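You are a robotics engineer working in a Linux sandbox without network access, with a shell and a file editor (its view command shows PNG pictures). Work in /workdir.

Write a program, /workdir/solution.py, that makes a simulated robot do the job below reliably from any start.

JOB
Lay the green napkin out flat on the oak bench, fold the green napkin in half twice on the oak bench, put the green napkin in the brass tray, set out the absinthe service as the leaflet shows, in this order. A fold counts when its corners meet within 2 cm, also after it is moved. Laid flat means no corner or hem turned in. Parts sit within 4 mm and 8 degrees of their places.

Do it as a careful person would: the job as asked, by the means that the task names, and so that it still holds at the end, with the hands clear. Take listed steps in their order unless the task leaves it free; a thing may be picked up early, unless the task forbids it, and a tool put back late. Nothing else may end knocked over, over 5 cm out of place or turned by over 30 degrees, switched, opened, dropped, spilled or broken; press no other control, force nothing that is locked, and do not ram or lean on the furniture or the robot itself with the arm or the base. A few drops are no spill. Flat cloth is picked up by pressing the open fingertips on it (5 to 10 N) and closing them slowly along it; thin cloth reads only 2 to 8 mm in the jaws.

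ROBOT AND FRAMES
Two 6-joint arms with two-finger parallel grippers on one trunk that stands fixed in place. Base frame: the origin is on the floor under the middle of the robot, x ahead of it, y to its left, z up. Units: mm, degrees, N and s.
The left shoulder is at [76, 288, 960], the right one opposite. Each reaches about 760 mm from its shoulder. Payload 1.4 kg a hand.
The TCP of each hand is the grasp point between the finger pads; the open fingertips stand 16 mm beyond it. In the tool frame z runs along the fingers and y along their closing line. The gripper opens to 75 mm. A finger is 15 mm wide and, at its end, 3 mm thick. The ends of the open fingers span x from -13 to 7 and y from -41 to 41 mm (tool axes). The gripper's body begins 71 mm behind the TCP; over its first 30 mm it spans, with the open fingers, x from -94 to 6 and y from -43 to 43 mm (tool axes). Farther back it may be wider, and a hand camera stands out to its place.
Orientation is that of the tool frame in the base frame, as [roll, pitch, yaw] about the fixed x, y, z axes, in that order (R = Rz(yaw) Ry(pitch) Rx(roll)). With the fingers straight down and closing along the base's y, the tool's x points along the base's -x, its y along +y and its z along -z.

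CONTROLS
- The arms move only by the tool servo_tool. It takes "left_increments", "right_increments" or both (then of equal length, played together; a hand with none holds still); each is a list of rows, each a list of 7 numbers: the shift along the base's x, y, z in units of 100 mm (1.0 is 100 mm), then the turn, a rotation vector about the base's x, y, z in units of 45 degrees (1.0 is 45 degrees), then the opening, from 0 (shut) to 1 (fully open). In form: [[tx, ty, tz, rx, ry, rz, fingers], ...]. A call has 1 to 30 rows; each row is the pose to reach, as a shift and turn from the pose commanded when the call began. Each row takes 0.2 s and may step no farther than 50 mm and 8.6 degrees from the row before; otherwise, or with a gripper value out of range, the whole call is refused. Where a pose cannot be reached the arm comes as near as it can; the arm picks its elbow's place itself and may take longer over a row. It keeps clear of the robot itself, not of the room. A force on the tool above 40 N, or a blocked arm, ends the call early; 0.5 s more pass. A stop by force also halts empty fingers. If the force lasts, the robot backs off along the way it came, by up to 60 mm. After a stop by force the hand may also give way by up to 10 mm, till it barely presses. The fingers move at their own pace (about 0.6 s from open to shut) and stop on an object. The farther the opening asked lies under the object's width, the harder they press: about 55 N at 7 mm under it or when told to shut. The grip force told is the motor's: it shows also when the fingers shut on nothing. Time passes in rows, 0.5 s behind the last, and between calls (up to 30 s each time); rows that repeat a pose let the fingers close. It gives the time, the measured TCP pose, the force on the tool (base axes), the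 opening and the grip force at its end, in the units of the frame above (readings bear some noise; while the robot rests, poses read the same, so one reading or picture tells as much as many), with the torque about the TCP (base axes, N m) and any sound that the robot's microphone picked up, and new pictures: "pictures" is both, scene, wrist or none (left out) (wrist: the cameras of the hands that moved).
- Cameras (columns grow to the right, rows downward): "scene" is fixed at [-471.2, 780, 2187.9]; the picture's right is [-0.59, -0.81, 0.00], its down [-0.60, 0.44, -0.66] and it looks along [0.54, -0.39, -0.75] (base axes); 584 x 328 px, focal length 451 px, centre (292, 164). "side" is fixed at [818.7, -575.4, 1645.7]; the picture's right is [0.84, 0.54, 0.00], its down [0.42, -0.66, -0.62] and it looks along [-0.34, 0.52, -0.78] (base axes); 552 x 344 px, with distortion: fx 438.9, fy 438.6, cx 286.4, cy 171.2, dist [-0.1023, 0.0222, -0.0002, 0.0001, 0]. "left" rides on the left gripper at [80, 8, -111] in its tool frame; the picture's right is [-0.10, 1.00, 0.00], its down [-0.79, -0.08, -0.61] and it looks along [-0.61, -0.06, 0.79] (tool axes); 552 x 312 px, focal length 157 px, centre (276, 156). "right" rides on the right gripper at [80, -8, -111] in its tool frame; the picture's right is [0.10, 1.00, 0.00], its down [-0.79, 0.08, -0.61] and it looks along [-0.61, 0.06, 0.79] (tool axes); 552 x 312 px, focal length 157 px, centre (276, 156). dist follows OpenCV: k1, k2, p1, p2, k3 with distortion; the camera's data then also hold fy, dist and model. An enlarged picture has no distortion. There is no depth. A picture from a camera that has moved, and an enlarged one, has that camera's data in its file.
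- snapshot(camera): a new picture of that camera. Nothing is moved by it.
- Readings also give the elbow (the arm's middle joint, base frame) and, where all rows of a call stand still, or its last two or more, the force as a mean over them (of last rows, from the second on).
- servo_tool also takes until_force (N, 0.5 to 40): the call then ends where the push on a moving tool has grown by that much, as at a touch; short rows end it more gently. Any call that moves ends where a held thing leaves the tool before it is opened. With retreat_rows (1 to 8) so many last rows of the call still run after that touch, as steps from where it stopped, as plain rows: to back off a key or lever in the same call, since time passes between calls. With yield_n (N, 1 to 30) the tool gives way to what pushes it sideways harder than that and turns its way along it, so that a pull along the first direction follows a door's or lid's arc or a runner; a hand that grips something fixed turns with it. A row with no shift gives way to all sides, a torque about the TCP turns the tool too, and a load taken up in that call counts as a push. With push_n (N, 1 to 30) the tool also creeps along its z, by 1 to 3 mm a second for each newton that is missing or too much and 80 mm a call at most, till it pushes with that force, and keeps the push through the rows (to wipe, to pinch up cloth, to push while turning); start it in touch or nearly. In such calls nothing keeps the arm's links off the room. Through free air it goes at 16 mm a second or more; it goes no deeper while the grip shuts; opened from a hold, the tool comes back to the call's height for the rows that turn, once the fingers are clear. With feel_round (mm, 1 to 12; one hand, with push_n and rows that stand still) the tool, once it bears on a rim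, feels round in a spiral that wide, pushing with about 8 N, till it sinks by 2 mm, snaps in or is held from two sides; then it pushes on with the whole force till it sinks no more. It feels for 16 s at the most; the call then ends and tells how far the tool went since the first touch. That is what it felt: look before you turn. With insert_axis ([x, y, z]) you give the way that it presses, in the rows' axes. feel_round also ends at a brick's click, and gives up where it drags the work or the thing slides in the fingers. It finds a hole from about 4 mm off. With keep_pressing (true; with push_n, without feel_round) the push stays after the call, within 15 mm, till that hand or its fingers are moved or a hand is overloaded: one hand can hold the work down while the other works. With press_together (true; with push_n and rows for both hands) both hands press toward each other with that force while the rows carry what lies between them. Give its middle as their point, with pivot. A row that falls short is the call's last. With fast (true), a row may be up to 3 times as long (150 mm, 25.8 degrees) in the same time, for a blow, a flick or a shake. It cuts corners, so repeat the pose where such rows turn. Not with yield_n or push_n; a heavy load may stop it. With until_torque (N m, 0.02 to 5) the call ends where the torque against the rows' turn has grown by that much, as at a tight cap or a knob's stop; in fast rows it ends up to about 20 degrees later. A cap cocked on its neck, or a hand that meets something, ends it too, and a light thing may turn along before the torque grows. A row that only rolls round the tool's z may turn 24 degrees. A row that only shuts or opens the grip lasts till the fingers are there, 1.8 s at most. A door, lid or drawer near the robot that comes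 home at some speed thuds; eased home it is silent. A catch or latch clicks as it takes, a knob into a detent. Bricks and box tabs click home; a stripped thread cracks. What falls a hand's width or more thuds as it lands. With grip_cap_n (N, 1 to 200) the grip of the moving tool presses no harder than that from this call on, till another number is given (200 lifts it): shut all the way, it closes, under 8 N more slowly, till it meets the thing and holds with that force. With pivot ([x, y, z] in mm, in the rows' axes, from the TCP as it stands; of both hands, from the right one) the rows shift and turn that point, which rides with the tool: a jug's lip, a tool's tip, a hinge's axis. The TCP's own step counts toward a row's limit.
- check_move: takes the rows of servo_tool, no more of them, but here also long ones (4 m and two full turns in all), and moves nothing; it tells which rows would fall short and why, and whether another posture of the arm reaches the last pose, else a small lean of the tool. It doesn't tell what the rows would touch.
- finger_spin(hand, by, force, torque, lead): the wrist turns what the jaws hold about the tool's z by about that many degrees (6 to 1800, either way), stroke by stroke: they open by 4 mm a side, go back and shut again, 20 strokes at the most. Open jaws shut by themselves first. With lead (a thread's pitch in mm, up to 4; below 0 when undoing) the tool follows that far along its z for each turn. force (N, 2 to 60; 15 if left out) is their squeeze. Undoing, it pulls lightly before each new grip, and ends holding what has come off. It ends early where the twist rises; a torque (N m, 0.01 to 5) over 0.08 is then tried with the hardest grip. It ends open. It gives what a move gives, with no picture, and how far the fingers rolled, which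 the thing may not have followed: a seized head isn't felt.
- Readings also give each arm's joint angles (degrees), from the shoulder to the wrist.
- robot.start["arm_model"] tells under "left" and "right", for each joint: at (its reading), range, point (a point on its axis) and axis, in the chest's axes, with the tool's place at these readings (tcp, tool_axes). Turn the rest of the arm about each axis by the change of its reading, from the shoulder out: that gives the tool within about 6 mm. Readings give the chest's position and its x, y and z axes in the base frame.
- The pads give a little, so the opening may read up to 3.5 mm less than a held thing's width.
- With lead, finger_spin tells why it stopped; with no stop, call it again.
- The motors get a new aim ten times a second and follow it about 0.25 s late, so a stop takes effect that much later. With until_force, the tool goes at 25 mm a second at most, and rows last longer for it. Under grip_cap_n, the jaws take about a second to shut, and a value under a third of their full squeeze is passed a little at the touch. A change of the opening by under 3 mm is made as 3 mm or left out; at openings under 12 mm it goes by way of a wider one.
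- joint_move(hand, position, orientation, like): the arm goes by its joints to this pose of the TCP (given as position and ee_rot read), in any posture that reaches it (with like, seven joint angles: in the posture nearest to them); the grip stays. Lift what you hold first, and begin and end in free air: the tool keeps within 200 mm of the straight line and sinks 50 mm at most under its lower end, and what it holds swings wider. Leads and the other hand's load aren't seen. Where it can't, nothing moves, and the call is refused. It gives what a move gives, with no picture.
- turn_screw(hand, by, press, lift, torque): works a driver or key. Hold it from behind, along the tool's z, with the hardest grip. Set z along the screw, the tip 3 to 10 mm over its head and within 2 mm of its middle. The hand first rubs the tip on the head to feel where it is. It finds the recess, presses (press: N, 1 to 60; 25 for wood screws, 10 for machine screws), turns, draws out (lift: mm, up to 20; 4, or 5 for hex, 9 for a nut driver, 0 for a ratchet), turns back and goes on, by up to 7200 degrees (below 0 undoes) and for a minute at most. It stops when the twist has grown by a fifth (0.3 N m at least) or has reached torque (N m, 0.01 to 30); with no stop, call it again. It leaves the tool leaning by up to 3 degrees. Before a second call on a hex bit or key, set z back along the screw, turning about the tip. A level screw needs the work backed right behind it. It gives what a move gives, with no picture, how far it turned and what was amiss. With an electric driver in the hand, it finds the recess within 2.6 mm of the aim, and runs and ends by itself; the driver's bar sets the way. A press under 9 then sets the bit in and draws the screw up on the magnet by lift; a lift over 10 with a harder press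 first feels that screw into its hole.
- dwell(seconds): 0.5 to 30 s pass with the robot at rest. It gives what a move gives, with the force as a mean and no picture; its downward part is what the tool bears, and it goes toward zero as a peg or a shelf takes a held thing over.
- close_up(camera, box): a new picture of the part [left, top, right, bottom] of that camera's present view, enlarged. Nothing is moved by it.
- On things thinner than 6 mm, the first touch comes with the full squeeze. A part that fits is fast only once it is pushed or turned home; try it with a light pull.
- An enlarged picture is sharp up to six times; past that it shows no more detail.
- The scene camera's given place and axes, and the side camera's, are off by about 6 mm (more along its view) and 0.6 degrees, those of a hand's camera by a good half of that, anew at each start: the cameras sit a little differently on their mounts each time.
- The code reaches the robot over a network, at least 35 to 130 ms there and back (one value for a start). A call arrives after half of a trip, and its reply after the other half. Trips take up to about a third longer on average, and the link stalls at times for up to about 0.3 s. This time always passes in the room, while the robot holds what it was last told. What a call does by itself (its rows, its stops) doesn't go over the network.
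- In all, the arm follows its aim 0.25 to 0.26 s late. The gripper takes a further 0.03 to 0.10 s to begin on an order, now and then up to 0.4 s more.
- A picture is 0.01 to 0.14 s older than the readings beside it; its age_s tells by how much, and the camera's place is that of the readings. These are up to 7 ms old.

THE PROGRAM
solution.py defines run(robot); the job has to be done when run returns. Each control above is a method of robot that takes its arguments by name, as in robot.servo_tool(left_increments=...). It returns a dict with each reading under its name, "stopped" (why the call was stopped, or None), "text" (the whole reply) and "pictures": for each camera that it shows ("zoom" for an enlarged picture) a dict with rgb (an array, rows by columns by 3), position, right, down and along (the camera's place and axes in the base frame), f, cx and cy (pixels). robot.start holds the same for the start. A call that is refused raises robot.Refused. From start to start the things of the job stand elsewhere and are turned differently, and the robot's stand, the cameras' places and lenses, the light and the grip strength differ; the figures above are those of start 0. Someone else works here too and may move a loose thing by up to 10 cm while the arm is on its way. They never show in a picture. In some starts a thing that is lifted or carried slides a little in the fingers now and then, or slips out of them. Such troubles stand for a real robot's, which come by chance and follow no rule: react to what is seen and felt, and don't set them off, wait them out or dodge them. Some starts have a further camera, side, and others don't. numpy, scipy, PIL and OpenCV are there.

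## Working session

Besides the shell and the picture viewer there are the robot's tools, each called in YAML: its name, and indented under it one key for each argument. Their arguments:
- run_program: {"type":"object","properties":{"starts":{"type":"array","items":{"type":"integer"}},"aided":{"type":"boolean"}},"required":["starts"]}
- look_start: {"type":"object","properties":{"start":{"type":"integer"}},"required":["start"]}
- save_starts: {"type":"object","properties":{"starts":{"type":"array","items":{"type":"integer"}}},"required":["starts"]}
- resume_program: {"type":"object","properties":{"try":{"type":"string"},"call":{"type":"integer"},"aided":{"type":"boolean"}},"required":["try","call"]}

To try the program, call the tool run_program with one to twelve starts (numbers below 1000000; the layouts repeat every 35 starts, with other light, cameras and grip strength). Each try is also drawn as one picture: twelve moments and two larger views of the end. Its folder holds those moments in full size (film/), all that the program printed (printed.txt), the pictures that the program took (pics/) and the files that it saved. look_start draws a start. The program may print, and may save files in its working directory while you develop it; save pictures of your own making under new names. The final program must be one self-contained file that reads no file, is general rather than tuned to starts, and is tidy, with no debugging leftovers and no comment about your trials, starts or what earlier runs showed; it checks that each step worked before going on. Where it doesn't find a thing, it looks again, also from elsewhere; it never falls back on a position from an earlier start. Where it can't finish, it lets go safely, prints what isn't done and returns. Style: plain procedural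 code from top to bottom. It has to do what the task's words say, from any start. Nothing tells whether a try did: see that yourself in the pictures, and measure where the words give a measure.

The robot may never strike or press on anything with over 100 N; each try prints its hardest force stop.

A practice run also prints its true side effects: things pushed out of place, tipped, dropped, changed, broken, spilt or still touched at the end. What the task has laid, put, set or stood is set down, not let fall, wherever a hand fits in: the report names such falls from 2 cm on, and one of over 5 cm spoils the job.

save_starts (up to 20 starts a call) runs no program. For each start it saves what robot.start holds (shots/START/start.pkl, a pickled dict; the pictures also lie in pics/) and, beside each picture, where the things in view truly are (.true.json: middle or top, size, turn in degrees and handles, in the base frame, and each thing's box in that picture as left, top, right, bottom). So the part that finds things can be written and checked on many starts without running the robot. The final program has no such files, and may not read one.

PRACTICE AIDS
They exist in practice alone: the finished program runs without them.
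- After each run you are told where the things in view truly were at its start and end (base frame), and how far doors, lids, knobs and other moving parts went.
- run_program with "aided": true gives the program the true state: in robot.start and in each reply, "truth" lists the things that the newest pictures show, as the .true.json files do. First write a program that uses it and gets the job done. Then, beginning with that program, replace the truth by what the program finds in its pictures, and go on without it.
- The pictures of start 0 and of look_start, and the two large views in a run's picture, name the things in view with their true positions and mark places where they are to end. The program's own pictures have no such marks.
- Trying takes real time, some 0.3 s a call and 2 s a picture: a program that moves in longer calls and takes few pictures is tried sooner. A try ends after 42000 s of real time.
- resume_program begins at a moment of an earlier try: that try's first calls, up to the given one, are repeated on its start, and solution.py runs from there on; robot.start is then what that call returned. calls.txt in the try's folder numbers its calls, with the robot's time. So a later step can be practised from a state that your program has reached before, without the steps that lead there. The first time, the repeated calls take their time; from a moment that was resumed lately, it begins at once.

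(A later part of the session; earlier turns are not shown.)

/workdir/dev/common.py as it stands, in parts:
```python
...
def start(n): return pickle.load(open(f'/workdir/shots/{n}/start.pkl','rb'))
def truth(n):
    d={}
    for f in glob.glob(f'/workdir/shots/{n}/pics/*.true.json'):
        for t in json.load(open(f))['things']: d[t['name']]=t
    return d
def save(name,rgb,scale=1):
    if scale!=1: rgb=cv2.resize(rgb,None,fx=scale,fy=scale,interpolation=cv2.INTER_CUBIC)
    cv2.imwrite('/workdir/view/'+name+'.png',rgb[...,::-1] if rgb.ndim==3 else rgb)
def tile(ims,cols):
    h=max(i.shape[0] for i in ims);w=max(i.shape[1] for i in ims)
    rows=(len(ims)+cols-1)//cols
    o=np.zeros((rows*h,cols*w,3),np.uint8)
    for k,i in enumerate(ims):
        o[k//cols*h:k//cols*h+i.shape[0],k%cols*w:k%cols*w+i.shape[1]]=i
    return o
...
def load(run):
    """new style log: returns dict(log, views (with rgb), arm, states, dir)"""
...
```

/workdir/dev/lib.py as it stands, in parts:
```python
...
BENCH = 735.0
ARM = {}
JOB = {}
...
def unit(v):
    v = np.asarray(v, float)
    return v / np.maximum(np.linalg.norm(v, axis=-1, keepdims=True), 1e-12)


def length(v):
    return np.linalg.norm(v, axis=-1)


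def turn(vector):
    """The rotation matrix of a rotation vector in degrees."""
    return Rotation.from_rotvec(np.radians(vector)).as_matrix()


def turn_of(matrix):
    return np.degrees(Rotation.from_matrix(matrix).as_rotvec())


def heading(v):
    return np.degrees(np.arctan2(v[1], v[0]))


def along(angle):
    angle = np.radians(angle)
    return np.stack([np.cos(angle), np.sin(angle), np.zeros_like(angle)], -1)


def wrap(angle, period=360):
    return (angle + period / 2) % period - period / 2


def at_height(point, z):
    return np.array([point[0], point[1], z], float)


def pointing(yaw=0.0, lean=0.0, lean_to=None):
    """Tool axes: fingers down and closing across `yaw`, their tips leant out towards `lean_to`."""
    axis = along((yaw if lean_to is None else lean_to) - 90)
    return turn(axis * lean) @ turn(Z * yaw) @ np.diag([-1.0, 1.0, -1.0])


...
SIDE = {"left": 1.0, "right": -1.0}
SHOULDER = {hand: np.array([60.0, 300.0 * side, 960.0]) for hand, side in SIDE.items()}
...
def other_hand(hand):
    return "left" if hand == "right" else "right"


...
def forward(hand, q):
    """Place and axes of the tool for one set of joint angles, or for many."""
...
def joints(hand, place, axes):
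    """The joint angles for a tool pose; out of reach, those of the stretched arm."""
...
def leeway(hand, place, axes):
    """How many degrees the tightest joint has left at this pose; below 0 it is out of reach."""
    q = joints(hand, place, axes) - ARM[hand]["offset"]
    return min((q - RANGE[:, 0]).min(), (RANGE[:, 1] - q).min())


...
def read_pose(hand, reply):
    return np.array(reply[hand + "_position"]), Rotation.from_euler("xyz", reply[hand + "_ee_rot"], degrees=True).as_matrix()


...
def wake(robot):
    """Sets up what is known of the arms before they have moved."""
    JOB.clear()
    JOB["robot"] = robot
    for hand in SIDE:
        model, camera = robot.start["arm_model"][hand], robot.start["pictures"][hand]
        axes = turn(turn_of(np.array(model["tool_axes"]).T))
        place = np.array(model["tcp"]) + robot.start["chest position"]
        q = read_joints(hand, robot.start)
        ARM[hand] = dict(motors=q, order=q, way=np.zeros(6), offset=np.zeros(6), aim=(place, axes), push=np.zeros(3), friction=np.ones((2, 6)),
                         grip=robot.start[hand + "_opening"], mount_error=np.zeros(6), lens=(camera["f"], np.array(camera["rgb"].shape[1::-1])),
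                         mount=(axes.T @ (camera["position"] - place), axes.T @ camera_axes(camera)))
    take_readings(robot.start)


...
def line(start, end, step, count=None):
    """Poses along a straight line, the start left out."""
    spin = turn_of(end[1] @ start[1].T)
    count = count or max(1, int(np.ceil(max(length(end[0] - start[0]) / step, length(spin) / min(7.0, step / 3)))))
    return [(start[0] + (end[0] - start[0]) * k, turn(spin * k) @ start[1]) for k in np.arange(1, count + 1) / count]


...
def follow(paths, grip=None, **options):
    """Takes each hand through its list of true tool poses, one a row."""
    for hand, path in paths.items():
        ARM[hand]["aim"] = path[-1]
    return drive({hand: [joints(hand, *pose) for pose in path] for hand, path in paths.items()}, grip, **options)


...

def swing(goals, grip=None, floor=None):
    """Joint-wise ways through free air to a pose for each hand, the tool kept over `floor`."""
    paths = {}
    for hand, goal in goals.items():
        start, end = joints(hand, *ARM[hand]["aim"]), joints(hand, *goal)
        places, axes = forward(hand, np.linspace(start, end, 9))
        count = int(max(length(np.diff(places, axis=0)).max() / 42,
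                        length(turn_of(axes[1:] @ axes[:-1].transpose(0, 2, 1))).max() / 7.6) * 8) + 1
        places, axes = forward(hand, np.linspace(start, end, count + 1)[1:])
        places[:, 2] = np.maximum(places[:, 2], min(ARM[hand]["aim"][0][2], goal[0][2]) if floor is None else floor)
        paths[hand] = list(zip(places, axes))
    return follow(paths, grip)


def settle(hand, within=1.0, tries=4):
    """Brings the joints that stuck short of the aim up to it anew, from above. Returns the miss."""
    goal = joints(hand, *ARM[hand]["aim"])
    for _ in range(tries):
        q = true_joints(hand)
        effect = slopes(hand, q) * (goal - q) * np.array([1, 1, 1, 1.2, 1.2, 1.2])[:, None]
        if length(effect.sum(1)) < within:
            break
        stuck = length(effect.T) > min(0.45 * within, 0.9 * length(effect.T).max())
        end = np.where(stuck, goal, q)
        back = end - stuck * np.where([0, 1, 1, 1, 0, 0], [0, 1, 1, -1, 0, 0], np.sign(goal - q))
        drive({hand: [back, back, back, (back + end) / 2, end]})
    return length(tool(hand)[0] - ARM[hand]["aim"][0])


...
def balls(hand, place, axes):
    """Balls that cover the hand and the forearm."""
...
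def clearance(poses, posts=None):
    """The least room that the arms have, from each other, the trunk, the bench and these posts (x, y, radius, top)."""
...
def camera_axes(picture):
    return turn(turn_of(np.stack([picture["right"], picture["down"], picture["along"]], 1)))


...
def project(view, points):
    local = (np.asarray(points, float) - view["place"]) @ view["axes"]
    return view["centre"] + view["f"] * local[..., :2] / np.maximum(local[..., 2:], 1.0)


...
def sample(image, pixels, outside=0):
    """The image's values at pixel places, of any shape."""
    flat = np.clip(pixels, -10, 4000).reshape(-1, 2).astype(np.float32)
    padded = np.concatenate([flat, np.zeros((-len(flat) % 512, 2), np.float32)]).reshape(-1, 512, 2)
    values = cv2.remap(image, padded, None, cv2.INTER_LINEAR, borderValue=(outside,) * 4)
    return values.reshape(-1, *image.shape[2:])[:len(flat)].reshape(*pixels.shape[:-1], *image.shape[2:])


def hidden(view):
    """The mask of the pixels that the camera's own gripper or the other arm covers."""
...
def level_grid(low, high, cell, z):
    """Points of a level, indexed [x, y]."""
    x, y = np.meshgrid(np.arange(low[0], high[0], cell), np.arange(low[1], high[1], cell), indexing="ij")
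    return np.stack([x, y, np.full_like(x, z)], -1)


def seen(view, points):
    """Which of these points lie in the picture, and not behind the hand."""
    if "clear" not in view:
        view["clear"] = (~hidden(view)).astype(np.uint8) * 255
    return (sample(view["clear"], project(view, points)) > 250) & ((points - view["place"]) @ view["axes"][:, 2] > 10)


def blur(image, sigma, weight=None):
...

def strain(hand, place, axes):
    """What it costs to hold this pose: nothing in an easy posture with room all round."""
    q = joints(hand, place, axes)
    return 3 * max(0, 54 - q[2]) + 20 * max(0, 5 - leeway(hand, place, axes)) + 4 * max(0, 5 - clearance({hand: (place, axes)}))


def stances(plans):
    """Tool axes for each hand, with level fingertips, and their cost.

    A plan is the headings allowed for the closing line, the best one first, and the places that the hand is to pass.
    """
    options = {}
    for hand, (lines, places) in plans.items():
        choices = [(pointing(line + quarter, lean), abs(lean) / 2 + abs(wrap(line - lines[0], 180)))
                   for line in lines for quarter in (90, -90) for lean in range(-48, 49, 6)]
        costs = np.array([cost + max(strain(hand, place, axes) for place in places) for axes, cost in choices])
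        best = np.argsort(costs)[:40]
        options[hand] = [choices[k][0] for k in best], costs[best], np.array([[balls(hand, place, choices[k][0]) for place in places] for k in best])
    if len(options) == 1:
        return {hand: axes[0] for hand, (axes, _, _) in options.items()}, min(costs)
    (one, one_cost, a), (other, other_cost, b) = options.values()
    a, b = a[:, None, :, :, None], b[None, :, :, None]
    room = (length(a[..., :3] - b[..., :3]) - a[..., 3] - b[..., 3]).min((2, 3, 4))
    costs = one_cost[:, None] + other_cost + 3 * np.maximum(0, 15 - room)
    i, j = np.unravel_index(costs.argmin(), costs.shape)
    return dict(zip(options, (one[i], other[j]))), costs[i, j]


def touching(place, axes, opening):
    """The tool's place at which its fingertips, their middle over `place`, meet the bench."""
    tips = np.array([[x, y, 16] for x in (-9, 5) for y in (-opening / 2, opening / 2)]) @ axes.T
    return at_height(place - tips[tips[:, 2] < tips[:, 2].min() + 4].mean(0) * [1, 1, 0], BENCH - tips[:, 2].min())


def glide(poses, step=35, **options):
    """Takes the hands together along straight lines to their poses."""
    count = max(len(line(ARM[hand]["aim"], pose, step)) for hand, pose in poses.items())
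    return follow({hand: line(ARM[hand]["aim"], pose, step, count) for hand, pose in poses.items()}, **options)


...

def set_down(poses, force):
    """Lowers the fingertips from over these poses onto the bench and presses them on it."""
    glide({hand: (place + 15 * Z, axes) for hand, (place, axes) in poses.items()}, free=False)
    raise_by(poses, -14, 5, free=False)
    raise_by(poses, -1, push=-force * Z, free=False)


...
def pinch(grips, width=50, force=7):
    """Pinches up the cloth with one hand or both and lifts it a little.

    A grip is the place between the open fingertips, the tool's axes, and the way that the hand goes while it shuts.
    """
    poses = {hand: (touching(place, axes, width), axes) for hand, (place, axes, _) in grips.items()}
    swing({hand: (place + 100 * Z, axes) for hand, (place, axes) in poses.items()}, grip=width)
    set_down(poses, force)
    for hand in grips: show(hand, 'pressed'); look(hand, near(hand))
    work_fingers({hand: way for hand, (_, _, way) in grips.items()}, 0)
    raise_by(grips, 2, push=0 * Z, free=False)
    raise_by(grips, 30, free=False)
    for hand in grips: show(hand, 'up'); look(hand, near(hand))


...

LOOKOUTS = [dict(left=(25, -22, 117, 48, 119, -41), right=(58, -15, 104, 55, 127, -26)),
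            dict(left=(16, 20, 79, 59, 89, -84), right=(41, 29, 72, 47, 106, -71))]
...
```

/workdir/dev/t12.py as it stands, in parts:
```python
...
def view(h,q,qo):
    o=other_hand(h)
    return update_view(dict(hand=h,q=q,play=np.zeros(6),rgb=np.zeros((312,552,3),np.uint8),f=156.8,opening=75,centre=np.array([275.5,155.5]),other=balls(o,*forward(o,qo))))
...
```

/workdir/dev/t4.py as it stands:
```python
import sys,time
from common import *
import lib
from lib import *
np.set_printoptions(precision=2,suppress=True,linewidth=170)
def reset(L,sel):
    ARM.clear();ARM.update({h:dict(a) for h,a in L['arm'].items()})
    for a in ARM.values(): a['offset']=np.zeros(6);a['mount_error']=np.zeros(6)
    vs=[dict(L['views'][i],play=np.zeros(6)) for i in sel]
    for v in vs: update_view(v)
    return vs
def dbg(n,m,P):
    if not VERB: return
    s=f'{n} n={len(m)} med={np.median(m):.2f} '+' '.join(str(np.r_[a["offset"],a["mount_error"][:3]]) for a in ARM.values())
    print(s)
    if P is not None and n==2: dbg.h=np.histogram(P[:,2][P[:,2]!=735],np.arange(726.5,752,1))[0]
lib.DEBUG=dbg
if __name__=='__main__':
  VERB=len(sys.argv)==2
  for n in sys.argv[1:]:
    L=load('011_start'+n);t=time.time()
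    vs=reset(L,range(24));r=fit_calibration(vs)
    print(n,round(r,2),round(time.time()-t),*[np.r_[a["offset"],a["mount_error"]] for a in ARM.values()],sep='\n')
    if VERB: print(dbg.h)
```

View /workdir/view/z.png

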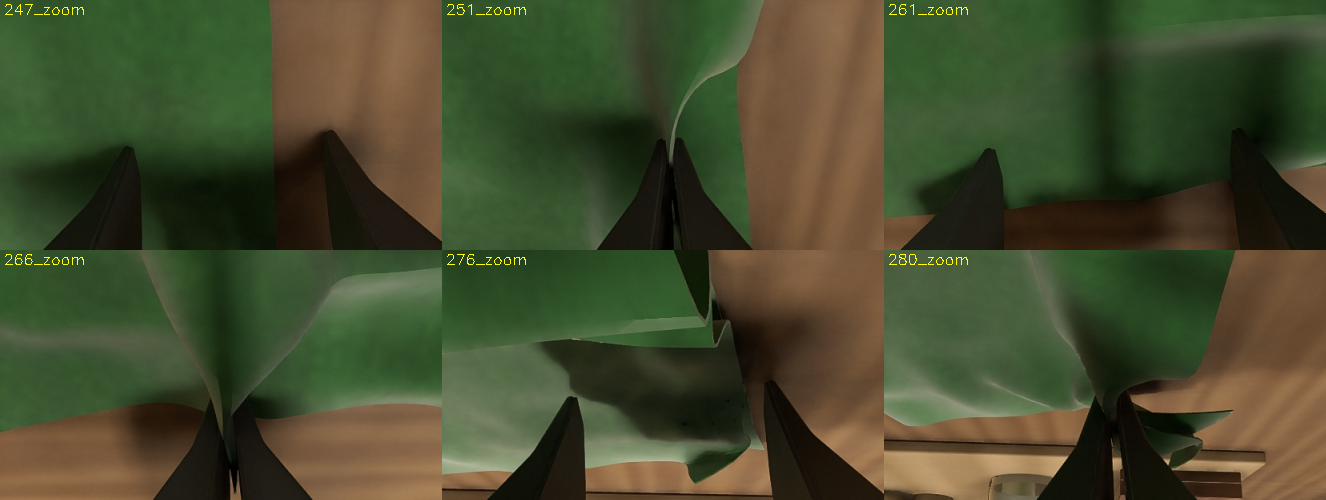

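```bash
cd /workdir/dev; python3 - <<'E'
from t4 import *
L=load('034_start0');ARM.update(L['arm'])
JOB['posts']=[(250, -170, 32, 834), (414, -181, 30, 856), (400, -279, 18, 824)] + [(519 + (y + 259) * -.01, y + 9, 45, 790) for y in (-185, -235, -285, -335)]
def desc(h,p,R): return f"{h[0]} {np.degrees(np.arccos(-R[2,2])):.0f}>{heading(-R[:,2]):.0f} cam{heading(R[:,0]):.0f} {joints(h,p,R).round().astype(int)}"
for a in (0,15,30,45,-15,-30,-45):
 for cx,cy in [(420,110),(460,110)]:
  res=[]
  for far in SIDE:
    for way in (1,-1):
      c=np.array([cx,cy,751.]);u=along(a);w=along(a+90)*way
      pl={}
      for h in SIDE:
        p=c+u*(77 if h==far else -77)
        pl[h]=([a+90,a+98,a+82],[p,p+190*Z-90*w,p+90*w])
      R,cost=stances(pl)
      res.append((round(cost),far,way,*[desc(h,pl[h][1][0],R[h]) for h in SIDE]))
  print((cx,cy,a),*min(res),sep=' | ')
E
```

```text
(420, 110, 0) | 170 | left | 1 | l 30>-180 cam180 [ 26  46  98   9 103  23] | r 48>-180 cam180 [ 65  52  92  11 132  55]
(460, 110, 0) | 130 | left | 1 | l 36>-180 cam180 [ 25  49  94   4 104  20] | r 48>-172 cam-172 [ 60  52  93   0 126  41]
(420, 110, 15) | 98 | left | -1 | l 18>-165 cam-165 [ 22  51  84  30 101  36] | r 48>-157 cam-157 [ 61  44 112 -18 117  27]
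(460, 110, 15) | 123 | left | -1 | l 30>-165 cam-165 [ 23  52  86  18 108  34] | r 42>-157 cam-157 [ 55  47 101  -5 111  25]
(420, 110, 30) | 85 | left | -1 | l 12>-150 cam-150 [19 52 81 39 99 48] | r 48>-150 cam-150 [ 57  42 118 -25 110  19]
(460, 110, 30) | 108 | left | -1 | l 36>-150 cam-150 [ 24  50  91  16 118  48] | r 42>-150 cam-150 [ 51  45 106 -11 104  16]
(420, 110, 45) | 16 | left | -1 | l 0>-180 cam45 [  23   47   92   40   90 -112] | r 30>-135 cam-135 [ 50  43 103   4  92   4]
(460, 110, 45) | 89 | left | -1 | l 12>-135 cam45 [  25   52   86   38  101 -110] | r 48>-135 cam-135 [ 46  44 115 -27  91   1]
(420, 110, -15) | 396 | right | 1 | l 42>157 cam157 [ 33  25 152 -38  97   8] | r 6>165 cam-15 [  47   87   14   76   95 -118]
(460, 110, -15) | 384 | right | -1 | l 42>165 cam165 [ 31  28 143 -32 101  12] | r 0>-180 cam165 [36 87 14 79 90 51]
(420, 110, -30) | 379 | right | 1 | l 30>150 cam150 [ 27  24 141 -15  88  -3] | r 0>-180 cam-30 [  45   87   14   80   90 -105]
(460, 110, -30) | 384 | right | -1 | l 42>150 cam150 [ 23  28 144 -34  85  -5] | r 0>-180 cam150 [35 87 14 79 90 65]
(420, 110, -45) | 379 | right | 1 | l 30>135 cam135 [ 21  25 139 -11  78 -21] | r 0>-180 cam-45 [ 45  87  14  80  90 -90]
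(460, 110, -45) | 379 | right | 1 | l 30>135 cam135 [ 18  30 129  -6  77 -24] | r 0>-180 cam-45 [ 42  87  14  79  90 -93]
```

```bash
cd /workdir/dev; python3 - <<'E'
from common import *
t=truth(0)
for k,v in t.items(): print(k,{a:b for a,b in v.items() if a not in('name','box')})
def rect(t):
    c=np.array(t.get('centre',t.get('top')));s=t['size'];a=np.radians(t['turn'] if 'turn' in t else t['yaw'])
    R=np.array([[np.cos(a),-np.sin(a)],[np.sin(a),np.cos(a)]])
    return c[:2]+(np.array([[1,1],[1,-1],[-1,-1],[-1,1]])*np.array(s[:2])/2)@R.T
E
```

```text
green napkin {'centre': [499.0, 104.0, 758.0], 'corners': [[466.0, 238.0, 746.0], [427.0, 36.0, 747.0], [541.0, 16.0, 765.0], [537.0, 234.0, 747.0]], 'top_z': 806.0, 'own_corners': [[436.0, 115.0, 736.0], [488.0, -4.0, 736.0], [492.0, 109.0, 806.0], [510.0, 226.0, 736.0]], 'lies_open': 0.18}
oak bench {'top': [587.0, 220.0, 735.0], 'size': [1290.0, 800.0], 'yaw': -90.0}
linen tray {'top': [439.0, 413.0, 739.0], 'size': [236.0, 236.0], 'yaw': -93.0}
walnut serving plank {'centre': [515.0, -259.0, 766.0], 'size': [230.0, 80.0, 45.0], 'yaw': -91.0, 'tilt': 0, 'foot_top_z': [744.0, 789.0]}
reservoir glass {'centre': [247.0, -173.0, 789.0], 'size': [57.0, 57.0, 90.0], 'yaw': 176.0, 'tilt': 0, 'foot_top_z': [744.0, 834.0]}
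small carafe {'centre': [411.0, -188.0, 800.0], 'size': [52.0, 52.0, 112.0], 'yaw': -63.0, 'tilt': 0, 'foot_top_z': [744.0, 856.0]}
absinthe miniature {'centre': [394.0, -285.0, 784.0], 'size': [30.0, 30.0, 80.0], 'yaw': -148.0, 'tilt': 0, 'foot_top_z': [744.0, 824.0]}
dripper bowl {'centre': [282.0, -248.0, 756.0], 'size': [58.0, 55.0, 24.0], 'yaw': -173.0, 'tilt': 0, 'foot_top_z': [744.0, 768.0]}
absinthe sugar cube {'centre': [304.0, -149.0, 752.0], 'size': [16.0, 16.0, 16.0], 'yaw': -151.0, 'tilt': 0, 'foot_top_z': [744.0, 760.0]}
carafe stopper {'centre': [294.0, -391.0, 759.0], 'size': [28.0, 28.0, 31.0], 'yaw': 71.0, 'tilt': 0, 'foot_top_z': [744.0, 775.0]}
stirrer {'centre': [369.0, -371.0, 803.0], 'size': [13.0, 12.0, 119.0], 'yaw': -91.0, 'tilt': 2, 'foot_top_z': [744.0, 863.0]}
absinthe board {'centre': [401.0, -258.0, 753.0], 'size': [270.0, 330.0, 36.0], 'yaw': -91.0, 'tilt': 0, 'foot_top_z': [735.0, 771.0]}
brass tray {'centre': [439.0, 413.0, 746.0], 'size': [250.0, 250.0, 22.0], 'yaw': -93.0, 'tilt': 0, 'foot_top_z': [735.0, 757.0]}
```

```bash
cd /workdir/dev; python3 - <<'E'
from t4 import *
g=level_grid((100,-520),(1000,900),6.5,745);ims=[]
for n in range(35):
    p=start(n)['pictures']['scene']
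    v=dict(place=np.array(p['position']),axes=camera_axes(p),f=p['f'],centre=np.array([p['cx'],p['cy']])-.5)
    im=np.clip(sample(p['rgb'],project(v,g))*1.2,0,255).astype(np.uint8)[::-1,::-1].copy()
    for y in (0,300,600): cv2.line(im,(int((900-y)/6.5),0),(int((900-y)/6.5),6),(0,255,255))
    cv2.putText(im,str(n),(3,130),0,.45,(255,255,0),1);ims.append(im)
save('z',tile(ims,6))
E
```

```text
(no output)
```

View /workdir/view/z.png

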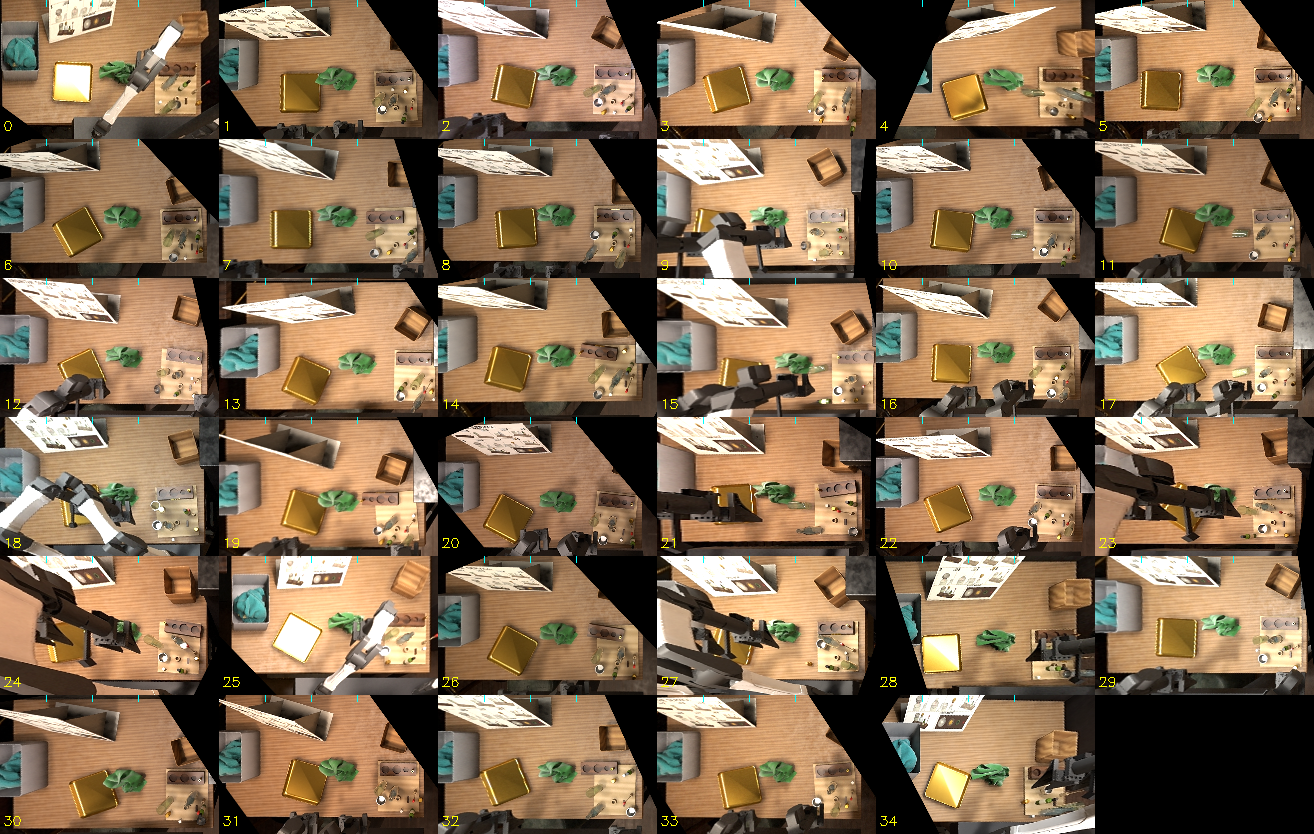

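```bash
cd /workdir/dev; cat > src/25_see_cloth.py <<'E'


# ---------------------------------------------------------------- seeing cloth

NAPKIN = 370.0


def greenness(view):
    colour = blur(view["rgb"], 0.7) + 6
    return np.log(colour[..., 1] / colour[..., 0])


def signed_distance(mask):
    inside, outside = (cv2.distanceTransform(part.astype(np.uint8), cv2.DIST_L2, 5) for part in (mask, ~mask))
    return np.where(mask, inside - 0.5, 0.5 - outside)


def outline(views, low=(150, -260), high=(800, 560)):
    """The napkin's outline on the bench, a point to a millimetre, counter-clockwise, and how far the views disagree there.

    Where an edge lies flat they agree; where it is not seen twice the disagreement counts as large.
    """
    grid = level_grid(low, high, 1.0, BENCH + 1)
    green = np.array([sample(greenness(view), project(view, grid)) for view in views]) > JOB["bench hue"] + 0.42
    visible = np.array([seen(view, grid) for view in views])
    mask = ndimage.binary_opening((green | ~visible).all(0) & visible.any(0), iterations=2)
    contours, _ = cv2.findContours(mask.astype(np.uint8), cv2.RETR_EXTERNAL, cv2.CHAIN_APPROX_NONE)
    if not contours or max(map(cv2.contourArea, contours)) < 1500:
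        return None
    cells = max(contours, key=cv2.contourArea)[:, 0, ::-1]
    cells = cells[::-1] if cv2.contourArea(cells.astype(np.int32), True) < 0 else cells
    points = ndimage.gaussian_filter1d(grid[tuple(cells.T)], 1.5, axis=0, mode="wrap")
    beyond = np.array([signed_distance(g | ~v)[tuple(cells.T)] for g, v in zip(green, visible)])
    counts = np.array([signed_distance(v)[tuple(cells.T)] for v in visible]) > beyond + 2
    gaps = np.where(counts.sum(0) > 1, np.where(counts, beyond, 0).max(0), 30)
    way = np.r_[0, np.cumsum(length(np.diff(points, axis=0)))]
    table = np.stack([np.interp(np.arange(way[-1]), way, column) for column in np.c_[points, gaps].T], 1)
    return table[:, :3], table[:, 3]


def area(points):
    return cv2.contourArea(points[:, :2].astype(np.float32))


def fit_line(points):
    """The middle of these points, their direction from first to last, and how far they stray from that line."""
    middle = points.mean(0)
    way = np.linalg.svd(points - middle, full_matrices=False)[2][0]
    return middle, way * np.sign(way @ (points[-1] - points[0])), np.cross(way, points - middle)[:, 2].std()


def crossing(one, other):
    (a, u), (b, v) = one[:2], other[:2]
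    return a + u * np.cross(b - a, v)[2] / np.cross(u, v)[2]


def flat_corners(shape):
    """The right-angled corners of an outline, the flattest first.

    Each has its tip, the heading of its bisector, the lengths for which its hems run straight and flat, and a fault that is small for a true corner.
    """
    points, gaps = shape
    count = len(points)
    before, after = unit(points - np.roll(points, 25, 0)), unit(np.roll(points, -25, 0) - points)
    bend = np.degrees(np.arctan2(np.cross(before, after)[:, 2], (before * after).sum(1)))
    corners = []
    for k in np.nonzero((bend > 45) & (bend == ndimage.maximum_filter1d(bend, 51, mode="wrap")))[0]:
        sides = [(k + way * np.arange(min(300, count // 2))) % count for way in (1, -1)]
        lines = [fit_line(points[side[10:60]]) for side in sides]
        angle = np.degrees(np.arccos(lines[0][1] @ lines[1][1]))
        if not 50 < angle < 130:
            continue
        tip = crossing(*lines)
        runs = [np.argmax(np.r_[(abs(np.cross(line[1], points[side] - line[0])[:, 2]) > 4 + 0.08 * np.arange(len(side)))[20:] | (gaps[side] > 12)[20:], True]) + 20
                for side, line in zip(sides, lines)]
        raised = [np.median(gaps[side[:60]]) for side in sides]
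        fault = abs(angle - 90) / 8 + max(raised) / 2.5 + (lines[0][2] + lines[1][2]) / 2 + length(points[k] - tip) / 8 + max(0, 80 - min(runs)) / 20
        corners.append(dict(tip=tip, inward=heading(lines[0][1] + lines[1][1]), runs=runs, fault=fault, angle=angle, raised=raised))
    return sorted(corners, key=lambda corner: corner["fault"])
E
cat src/*.py > lib.py; cat > t16.py <<'E'
from t4 import *
def draw(views,low=(170,-180),high=(720,340),cell=1.3,tag=''):
    g=level_grid(low,high,cell,BENCH+1)
    ims=[np.clip(sample(v['rgb'],project(v,g))*1.2,0,255)*seen(v,g)[...,None] for v in views];w=sum(seen(v,g)*1. for v in views)
    im=(sum(ims)/np.maximum(w,1)[...,None]).astype(np.uint8)[::-1,::-1].copy()
    px=lambda p:(int((high[1]-p[1])/cell),int((high[0]-p[0])/cell))
    sh=outline(views)
    if sh is not None:
        for p,gp in zip(*sh): cv2.circle(im,px(p),0,(0,0,255) if gp<3 else (0,255,255) if gp<6 else (255,255,0) if gp<12 else (255,0,0),-1)
        for c in flat_corners(sh):
            cv2.line(im,px(c['tip']),px(c['tip']+30*along(c['inward'])),(255,255,255),1);cv2.putText(im,f"{c['fault']:.1f}",px(c['tip']),0,.45,(255,255,255),1)
        tag+=f' area {area(sh[0])/370**2:.2f}'
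    cv2.putText(im,tag,(3,14),0,.45,(255,255,0),1)
    return im
if __name__=='__main__':
    ims=[]
    for r in ('025','029','031','034','040'):
        L=load(r+'_start0');ARM.update(L['arm']);vs=L['views'][-4:]
        JOB['bench hue']=np.percentile(greenness(vs[0])[~hidden(vs[0])],30);print(JOB['bench hue'])
        t=time.time();ims.append(draw(vs,tag=r));print(time.time()-t)
    save('z',tile(ims,3))
E
python3 t16.py
```

```text
-0.2893154
0.4910469055175781
-0.2598462
0.4547898769378662
-0.2519241
0.3973250389099121
-0.26824823
0.37955164909362793
-0.276103
0.3831489086151123
```

View /workdir/view/z.png

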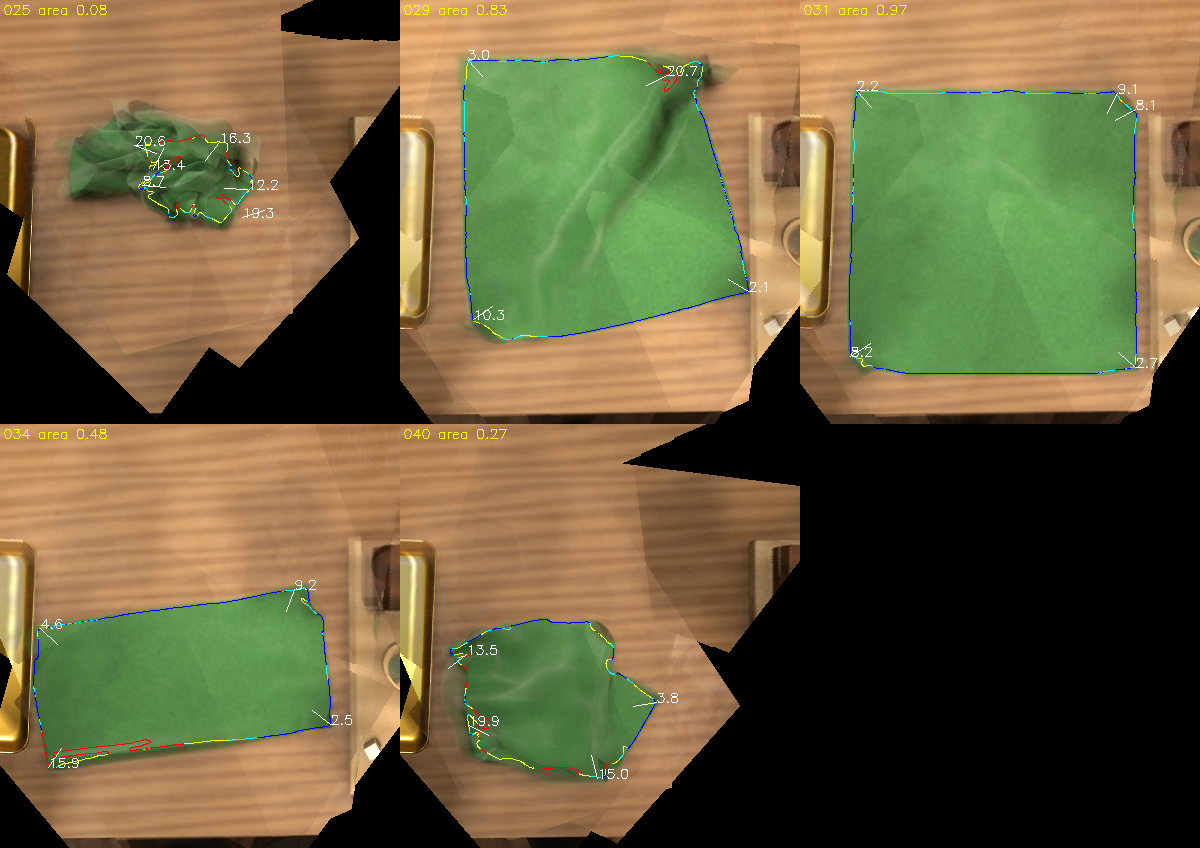

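```bash
cd /workdir/dev; for r in 026; do sed -n '/^def main/,$p' ../runs/${r}_start0/solution.py | cut -c1-200; cut -c1-150 ../runs/${r}_start0/printed.txt; done; python3 - <<'E'
from t4 import *
L=load('025_start0');ARM.update(L['arm']);ims=[]
for v in L['views'][-4:-1]:
    g=greenness(v);b=np.percentile(g[~hidden(v)],30)
    c=blur(v['rgb'],.7)+6
    im=cv2.applyColorMap(np.clip((g-b+.1)*300,0,255).astype(np.uint8),cv2.COLORMAP_TURBO)[...,::-1]
    ims.append(im[10:300,130:430])
save('z',tile(ims,3),1.3)
E
```

```text
def main(robot):
    restore(robot,'025_start0',44)
    pinch({'right':(np.array([487,8,735.])+along(100)*12,100),'left':(np.array([468,245,735.])+along(-70)*12,-70)}); nap()
    mark('two')
    carry([pair((420,110,1100),230,(-20,20))]); nap()
    stretch((420,110,1100),230)
    nap(); robot.snapshot(camera='scene'); mark('taut')
pressed #48 t=101.6 right p=[478.6  16.4 756.9] miss=[-0.4 -0.1  1.5] r=0.3 F=[1.3, 0.1, 9.6] open=55.2 gf=0.1
pressed #49 t=101.6 left p=[471.3 232.7 751.4] miss=[ 1.1 -0.3  0.4] r=0.5 F=[-4.3, 1.0, 7.4] open=54.8 gf=0.0
up #53 t=114.1 right p=[478.2  15.3 793.6] miss=[-0.9 -1.2 -1.9] r=0.4 F=[-0.1, -0.5, -1.9] open=0.0 gf=42.6
up #54 t=114.1 left p=[470.2 234.  788.4] miss=[-0.1  0.9 -2.6] r=0.4 F=[-0.1, 0.2, -1.2] open=2.0 gf=55.0
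 #56 [[430, 105, 737], [491, -4, 736], [542, 182, 771], [491, 229, 737]] 0.23 794.0
== mark two call 56 t=114.1 real 130
 #58 [[449, 211, 736], [529, 68, 736], [385, 246, 844], [451, 220, 1048]] 0.17 1102.0
260 260 [1.8, -1.3, 1.2] [0.3, 0.0, 0.0] 2.0 0.0
290 290 [1.1, -0.6, 2.4] [-2.5, -1.3, -1.9] 2.0 0.0
320 319 [1.6, 0.0, 1.3] [1.2, 1.5, 1.5] 2.0 0.0
350 350 [1.8, -1.0, 1.8] [-1.3, -0.8, -0.9] 2.0 0.0
380 379 [1.9, -0.2, 2.2] [-1.4, -1.2, -1.5] 2.0 0.0
410 410 [-0.7, 1.1, -1.6] [1.5, 1.5, 1.8] 2.0 0.0
440 439 [-0.1, -0.7, -0.7] [-2.4, 0.0, -1.8] 2.0 0.0
470 471 [1.7, 0.0, 1.0] [-3.5, -0.9, -1.7] 2.0 0.0
500 500 [-1.5, -0.8, -1.4] [1.6, 0.3, 1.5] 2.0 0.0
530 532 [-0.1, 0.5, -0.9] [-2.0, 0.0, -2.2] 2.0 0.0
 #69 [[456, 359, 740], [500, 178, 736], [396, 400, 841], [452, 367, 1048]] 0.21 1103.0
== mark taut call 70 t=136.0 real 199
```

View /workdir/view/z.png

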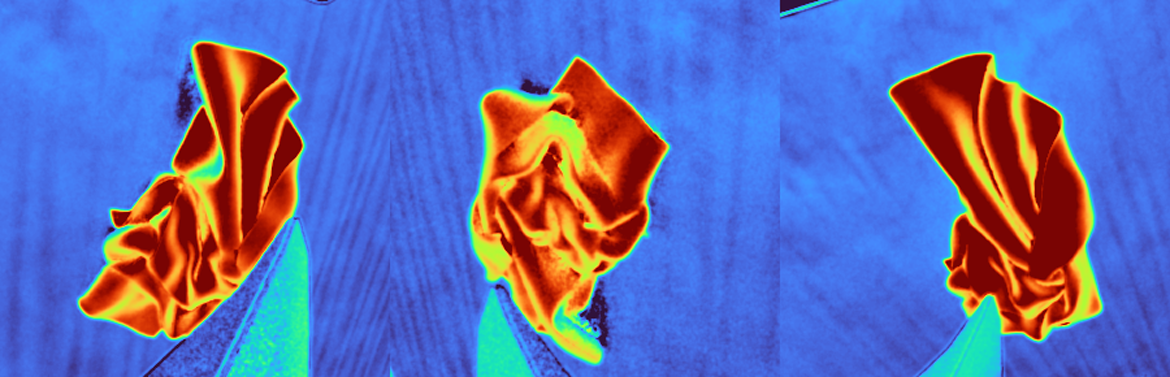

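```bash
cd /workdir/dev; python3 - <<'E'
s=open('src/25_see_cloth.py').read()
s=s.replace('''    green = np.array([sample(greenness(view), project(view, grid)) for view in views]) > JOB["bench hue"] + 0.42
''','''    green = np.array([ndimage.binary_fill_holes(sample(greenness(view), project(view, grid)) > JOB["bench hue"] + 0.33) for view in views])
''')
open('src/25_see_cloth.py','w').write(s)
s=open('src/30_cloth.py').read()
a=s.index('def strain');b=s.index('def stances')
s=s[:a]+s[b:]
a=s.index('def glide');b=s.index('def set_down')
moves=s[a:b];s=s[:a]+s[b:]
s=s[:s.index('def stances')]+'''def stances(plans):
    """Tool axes for each hand, with level fingertips, and their cost.

    A plan is the headings allowed for the closing line, the best one first, and the places that the hand is to pass,
    each with the turn about the upright that it will have made there.
    """
    options = {}
    for hand, (lines, stops) in plans.items():
        choices = [(pointing(line + quarter, lean), abs(lean) / 2 + abs(wrap(line - lines[0], 180)))
                   for line in lines for quarter in (90, -90) for lean in range(-42, 43, 6)]
        poses = [[(place, turn(spin * Z) @ axes) for place, spin in stops] for axes, _ in choices]
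        costs = np.array([cost + max(strain(hand, *pose, alone=len(plans) > 1) for pose in way) for way, (_, cost) in zip(poses, choices)])
        best = np.argsort(costs)[:30]
        options[hand] = [choices[k][0] for k in best], costs[best], np.array([[balls(hand, *pose) for pose in poses[k]] for k in best])
    if len(options) == 1:
        return {hand: axes[0] for hand, (axes, _, _) in options.items()}, min(costs)
    (one, one_cost, a), (other, other_cost, b) = options.values()
    a, b = a[:, None, :, :, None], b[None, :, :, None]
    room = (length(a[..., :3] - b[..., :3]) - a[..., 3] - b[..., 3]).min((2, 3, 4))
    costs = one_cost[:, None] + other_cost + 3 * np.maximum(0, 15 - room)
    i, j = np.unravel_index(costs.argmin(), costs.shape)
    return dict(zip(options, (one[i], other[j]))), costs[i, j]


'''+s[s.index('def touching'):]
s=s.replace("    swing({hand: (place + 100 * Z, axes) for hand, (place, axes) in poses.items()}, grip=width)","    travel({hand: (place + 100 * Z, axes) for hand, (place, axes) in poses.items()}, grip=width)")
s=s[:s.index('LOOKOUTS')]
open('src/30_cloth.py','w').write(s.rstrip()+'\n')
open('src/15_plan.py','w').write('''

# ---------------------------------------------------------------- finding ways

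def strain(hand, place, axes, alone=False):
    """What it costs to hold this pose: nothing in an easy posture with room all round."""
    poses = {hand: (place, axes)} if alone else {hand: (place, axes), other_hand(hand): ARM[other_hand(hand)]["aim"]}
    return 3 * max(0, 54 - joints(hand, place, axes)[2]) + 20 * max(0, 5 - leeway(hand, place, axes)) + 4 * max(0, 5 - clearance(poses))


def resting(hand):
    """A pose out of the other arm's way."""
    return np.array([330.0, 330 * SIDE[hand], 1010]), pointing(0, 14)


def reaching(hand, place, yaw):
    """Downward tool axes that close across `yaw` as far as the wrist turns, leant out just enough for an easy posture."""
    out = heading(place - SHOULDER[hand])
    for lean in range(0, 85, 2):
        axes = pointing(out + np.clip(wrap(yaw - out), -108, 108), lean, out)
        q = joints(hand, place, axes)
        if q[2] > 55 + max(0, 20 - lean) / 2 and q[3] < 80:
            break
    return axes


def yaw_of(hand, pose=None):
    q = joints(hand, *(pose or ARM[hand]["aim"]))
    return -SIDE[hand] * (q[0] - q[5])


def raised(hand, pose, height):
    place = at_height(pose[0], max(height, pose[0][2]))
    return place, pose[1] if strain(hand, place, pose[1], alone=True) == 0 else reaching(hand, place, yaw_of(hand, pose))


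def arc(hand, start, end, shares):
    """Poses on the joint-wise way between two poses, the tool kept as high as the lower of them."""
    first, last = joints(hand, *start), joints(hand, *end)
    places, axes = forward(hand, first + np.outer(shares, last - first))
    places[:, 2] = np.maximum(places[:, 2], min(start[0][2], end[0][2]))
    return list(zip(places, axes))


def swing(goals, grip=None, **options):
    """Takes the hands together, joint-wise, to their poses."""
    count = 1
    for hand, goal in goals.items():
        places, axes = map(np.array, zip(*arc(hand, ARM[hand]["aim"], goal, np.linspace(0, 1, 9))))
        count = max(count, 1 + int(8 * max(length(np.diff(places, axis=0)).max() / 42,
                                           length(turn_of(axes[1:] @ axes[:-1].transpose(0, 2, 1))).max() / 7.6)))
    return follow({hand: arc(hand, ARM[hand]["aim"], goal, np.arange(1, count + 1) / count) for hand, goal in goals.items()}, grip, **options)


def room_on_way(legs):
    """The least clearance on a row of swings."""
    poses, room = {hand: ARM[hand]["aim"] for hand in SIDE}, np.inf
    for leg in legs:
        ways = [arc(hand, poses[hand], leg.get(hand, poses[hand]), np.linspace(0.08, 1, 12)) for hand in SIDE]
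        room = min(room, *(clearance(dict(zip(SIDE, pair))) for pair in zip(*ways)))
        poses.update(leg)
    return room


def travel(goals, grip=None):
    """Takes the hands to their poses by the first of some ways that keeps clear of everything."""
    now = {hand: ARM[hand]["aim"] for hand in SIDE}
    enough = min(15, clearance(now) - 2, clearance({**now, **goals}) - 2)
    up, over = ({hand: raised(hand, poses[hand], 950) for hand in goals} for poses in (now, goals))
    ways = [[goals], [up, goals], [over, goals], [up, over, goals]]
    for hand in goals:
        ways += [[up, {hand: resting(hand)}, over, goals], [up, {hand: over[hand]}, over, goals]]
    ways.append([up, {hand: resting(hand) for hand in goals}, over, goals])
    best = None
    for legs in ways:
        room = room_on_way(legs)
        if best is None or room > best[0]:
            best = room, legs
        if room >= enough:
            break
    print('   travel', len(best[1]), round(best[0])) if len(best[1]) > 1 or best[0] < 0 else None
    for leg in best[1]:
        reply = swing(leg, grip)
    return reply


'''+moves+'''def viewpoint(hand, target, bearing, slant, distance, alone=False):
    """The easiest pose from which a hand's camera sees the target from that side, clear of its fingers, and its cost."""
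    ray = -(np.sin(np.radians(slant)) * along(bearing) + np.cos(np.radians(slant)) * Z)
    base = turn(slant * along(bearing + 90)) @ pointing()
    best = None
    for roll in range(0, 360, 20):
        for ahead in (0, 10):
            axes = turn(roll * ray) @ base @ turn(ahead * Y)
            pose = target - distance * ray - axes @ ARM[hand]["mount"][0], axes
            cost = strain(hand, *pose, alone) + length(joints(hand, *pose) - joints(hand, *ARM[hand]["aim"])) / 30
            if best is None or cost < best[1]:
                best = pose, cost
    return best
''')
s=open('src/10_arm.py').read()
a=s.index('def swing');b=s.index('def settle')
open('src/10_arm.py','w').write(s[:a]+s[b:])
E
cat src/*.py > lib.py; python3 - <<'E'
from t4 import *
L=load('034_start0');ARM.update(L['arm'])
ARM['left']['aim']=(np.array([380,370,880.]),pointing(0))
for h,t in [('right',(380,60,735)),('left',(300,120,735)),('right',(420,120,735)),('left',(420,120,735))]:
  print(h,t)
  for sl,d in [(25,280),(25,380),(35,330),(15,330)]:
    print('  ',sl,d,[round(viewpoint(h,np.array(t,float),b,sl,d,True)[1]) for b in range(0,360,30)])
E
```

```text
right (380, 60, 735)
   25 280 [508, 632, 639, 473, 84, 5, 2, 1, 1, 1, 1, 2]
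   25 380 [710, 754, 760, 723, 645, 2, 2, 2, 1, 1, 2, 526]
   35 330 [741, 800, 807, 758, 604, 9, 2, 2, 2, 1, 2, 488]
   15 330 [330, 591, 596, 457, 30, 2, 1, 1, 1, 1, 1, 25]
left (300, 120, 735)
   25 280 [4, 3, 2, 1, 2, 2, 2, 3, 3, 4, 4, 4]
   25 380 [317, 144, 3, 1, 1, 2, 3, 3, 4, 204, 353, 368]
   35 330 [349, 67, 2, 1, 2, 3, 3, 3, 7, 179, 413, 444]
   15 330 [3, 3, 2, 1, 1, 2, 2, 2, 3, 3, 4, 4]
right (420, 120, 735)
   25 280 [550, 617, 627, 576, 464, 2, 1, 1, 1, 1, 2, 377]
   25 380 [677, 731, 739, 698, 608, 171, 2, 1, 1, 1, 12, 573]
   35 330 [719, 789, 799, 746, 624, 79, 5, 2, 1, 1, 16, 572]
   15 330 [520, 563, 569, 537, 469, 18, 2, 1, 1, 1, 15, 379]
left (420, 120, 735)
   25 280 [260, 4, 3, 2, 1, 1, 2, 3, 3, 4, 146, 271]
   25 380 [746, 498, 4, 2, 1, 1, 2, 3, 4, 236, 740, 759]
   35 330 [774, 574, 4, 2, 1, 2, 2, 3, 4, 265, 763, 791]
   15 330 [151, 4, 3, 2, 2, 2, 2, 3, 3, 4, 15, 74]
```

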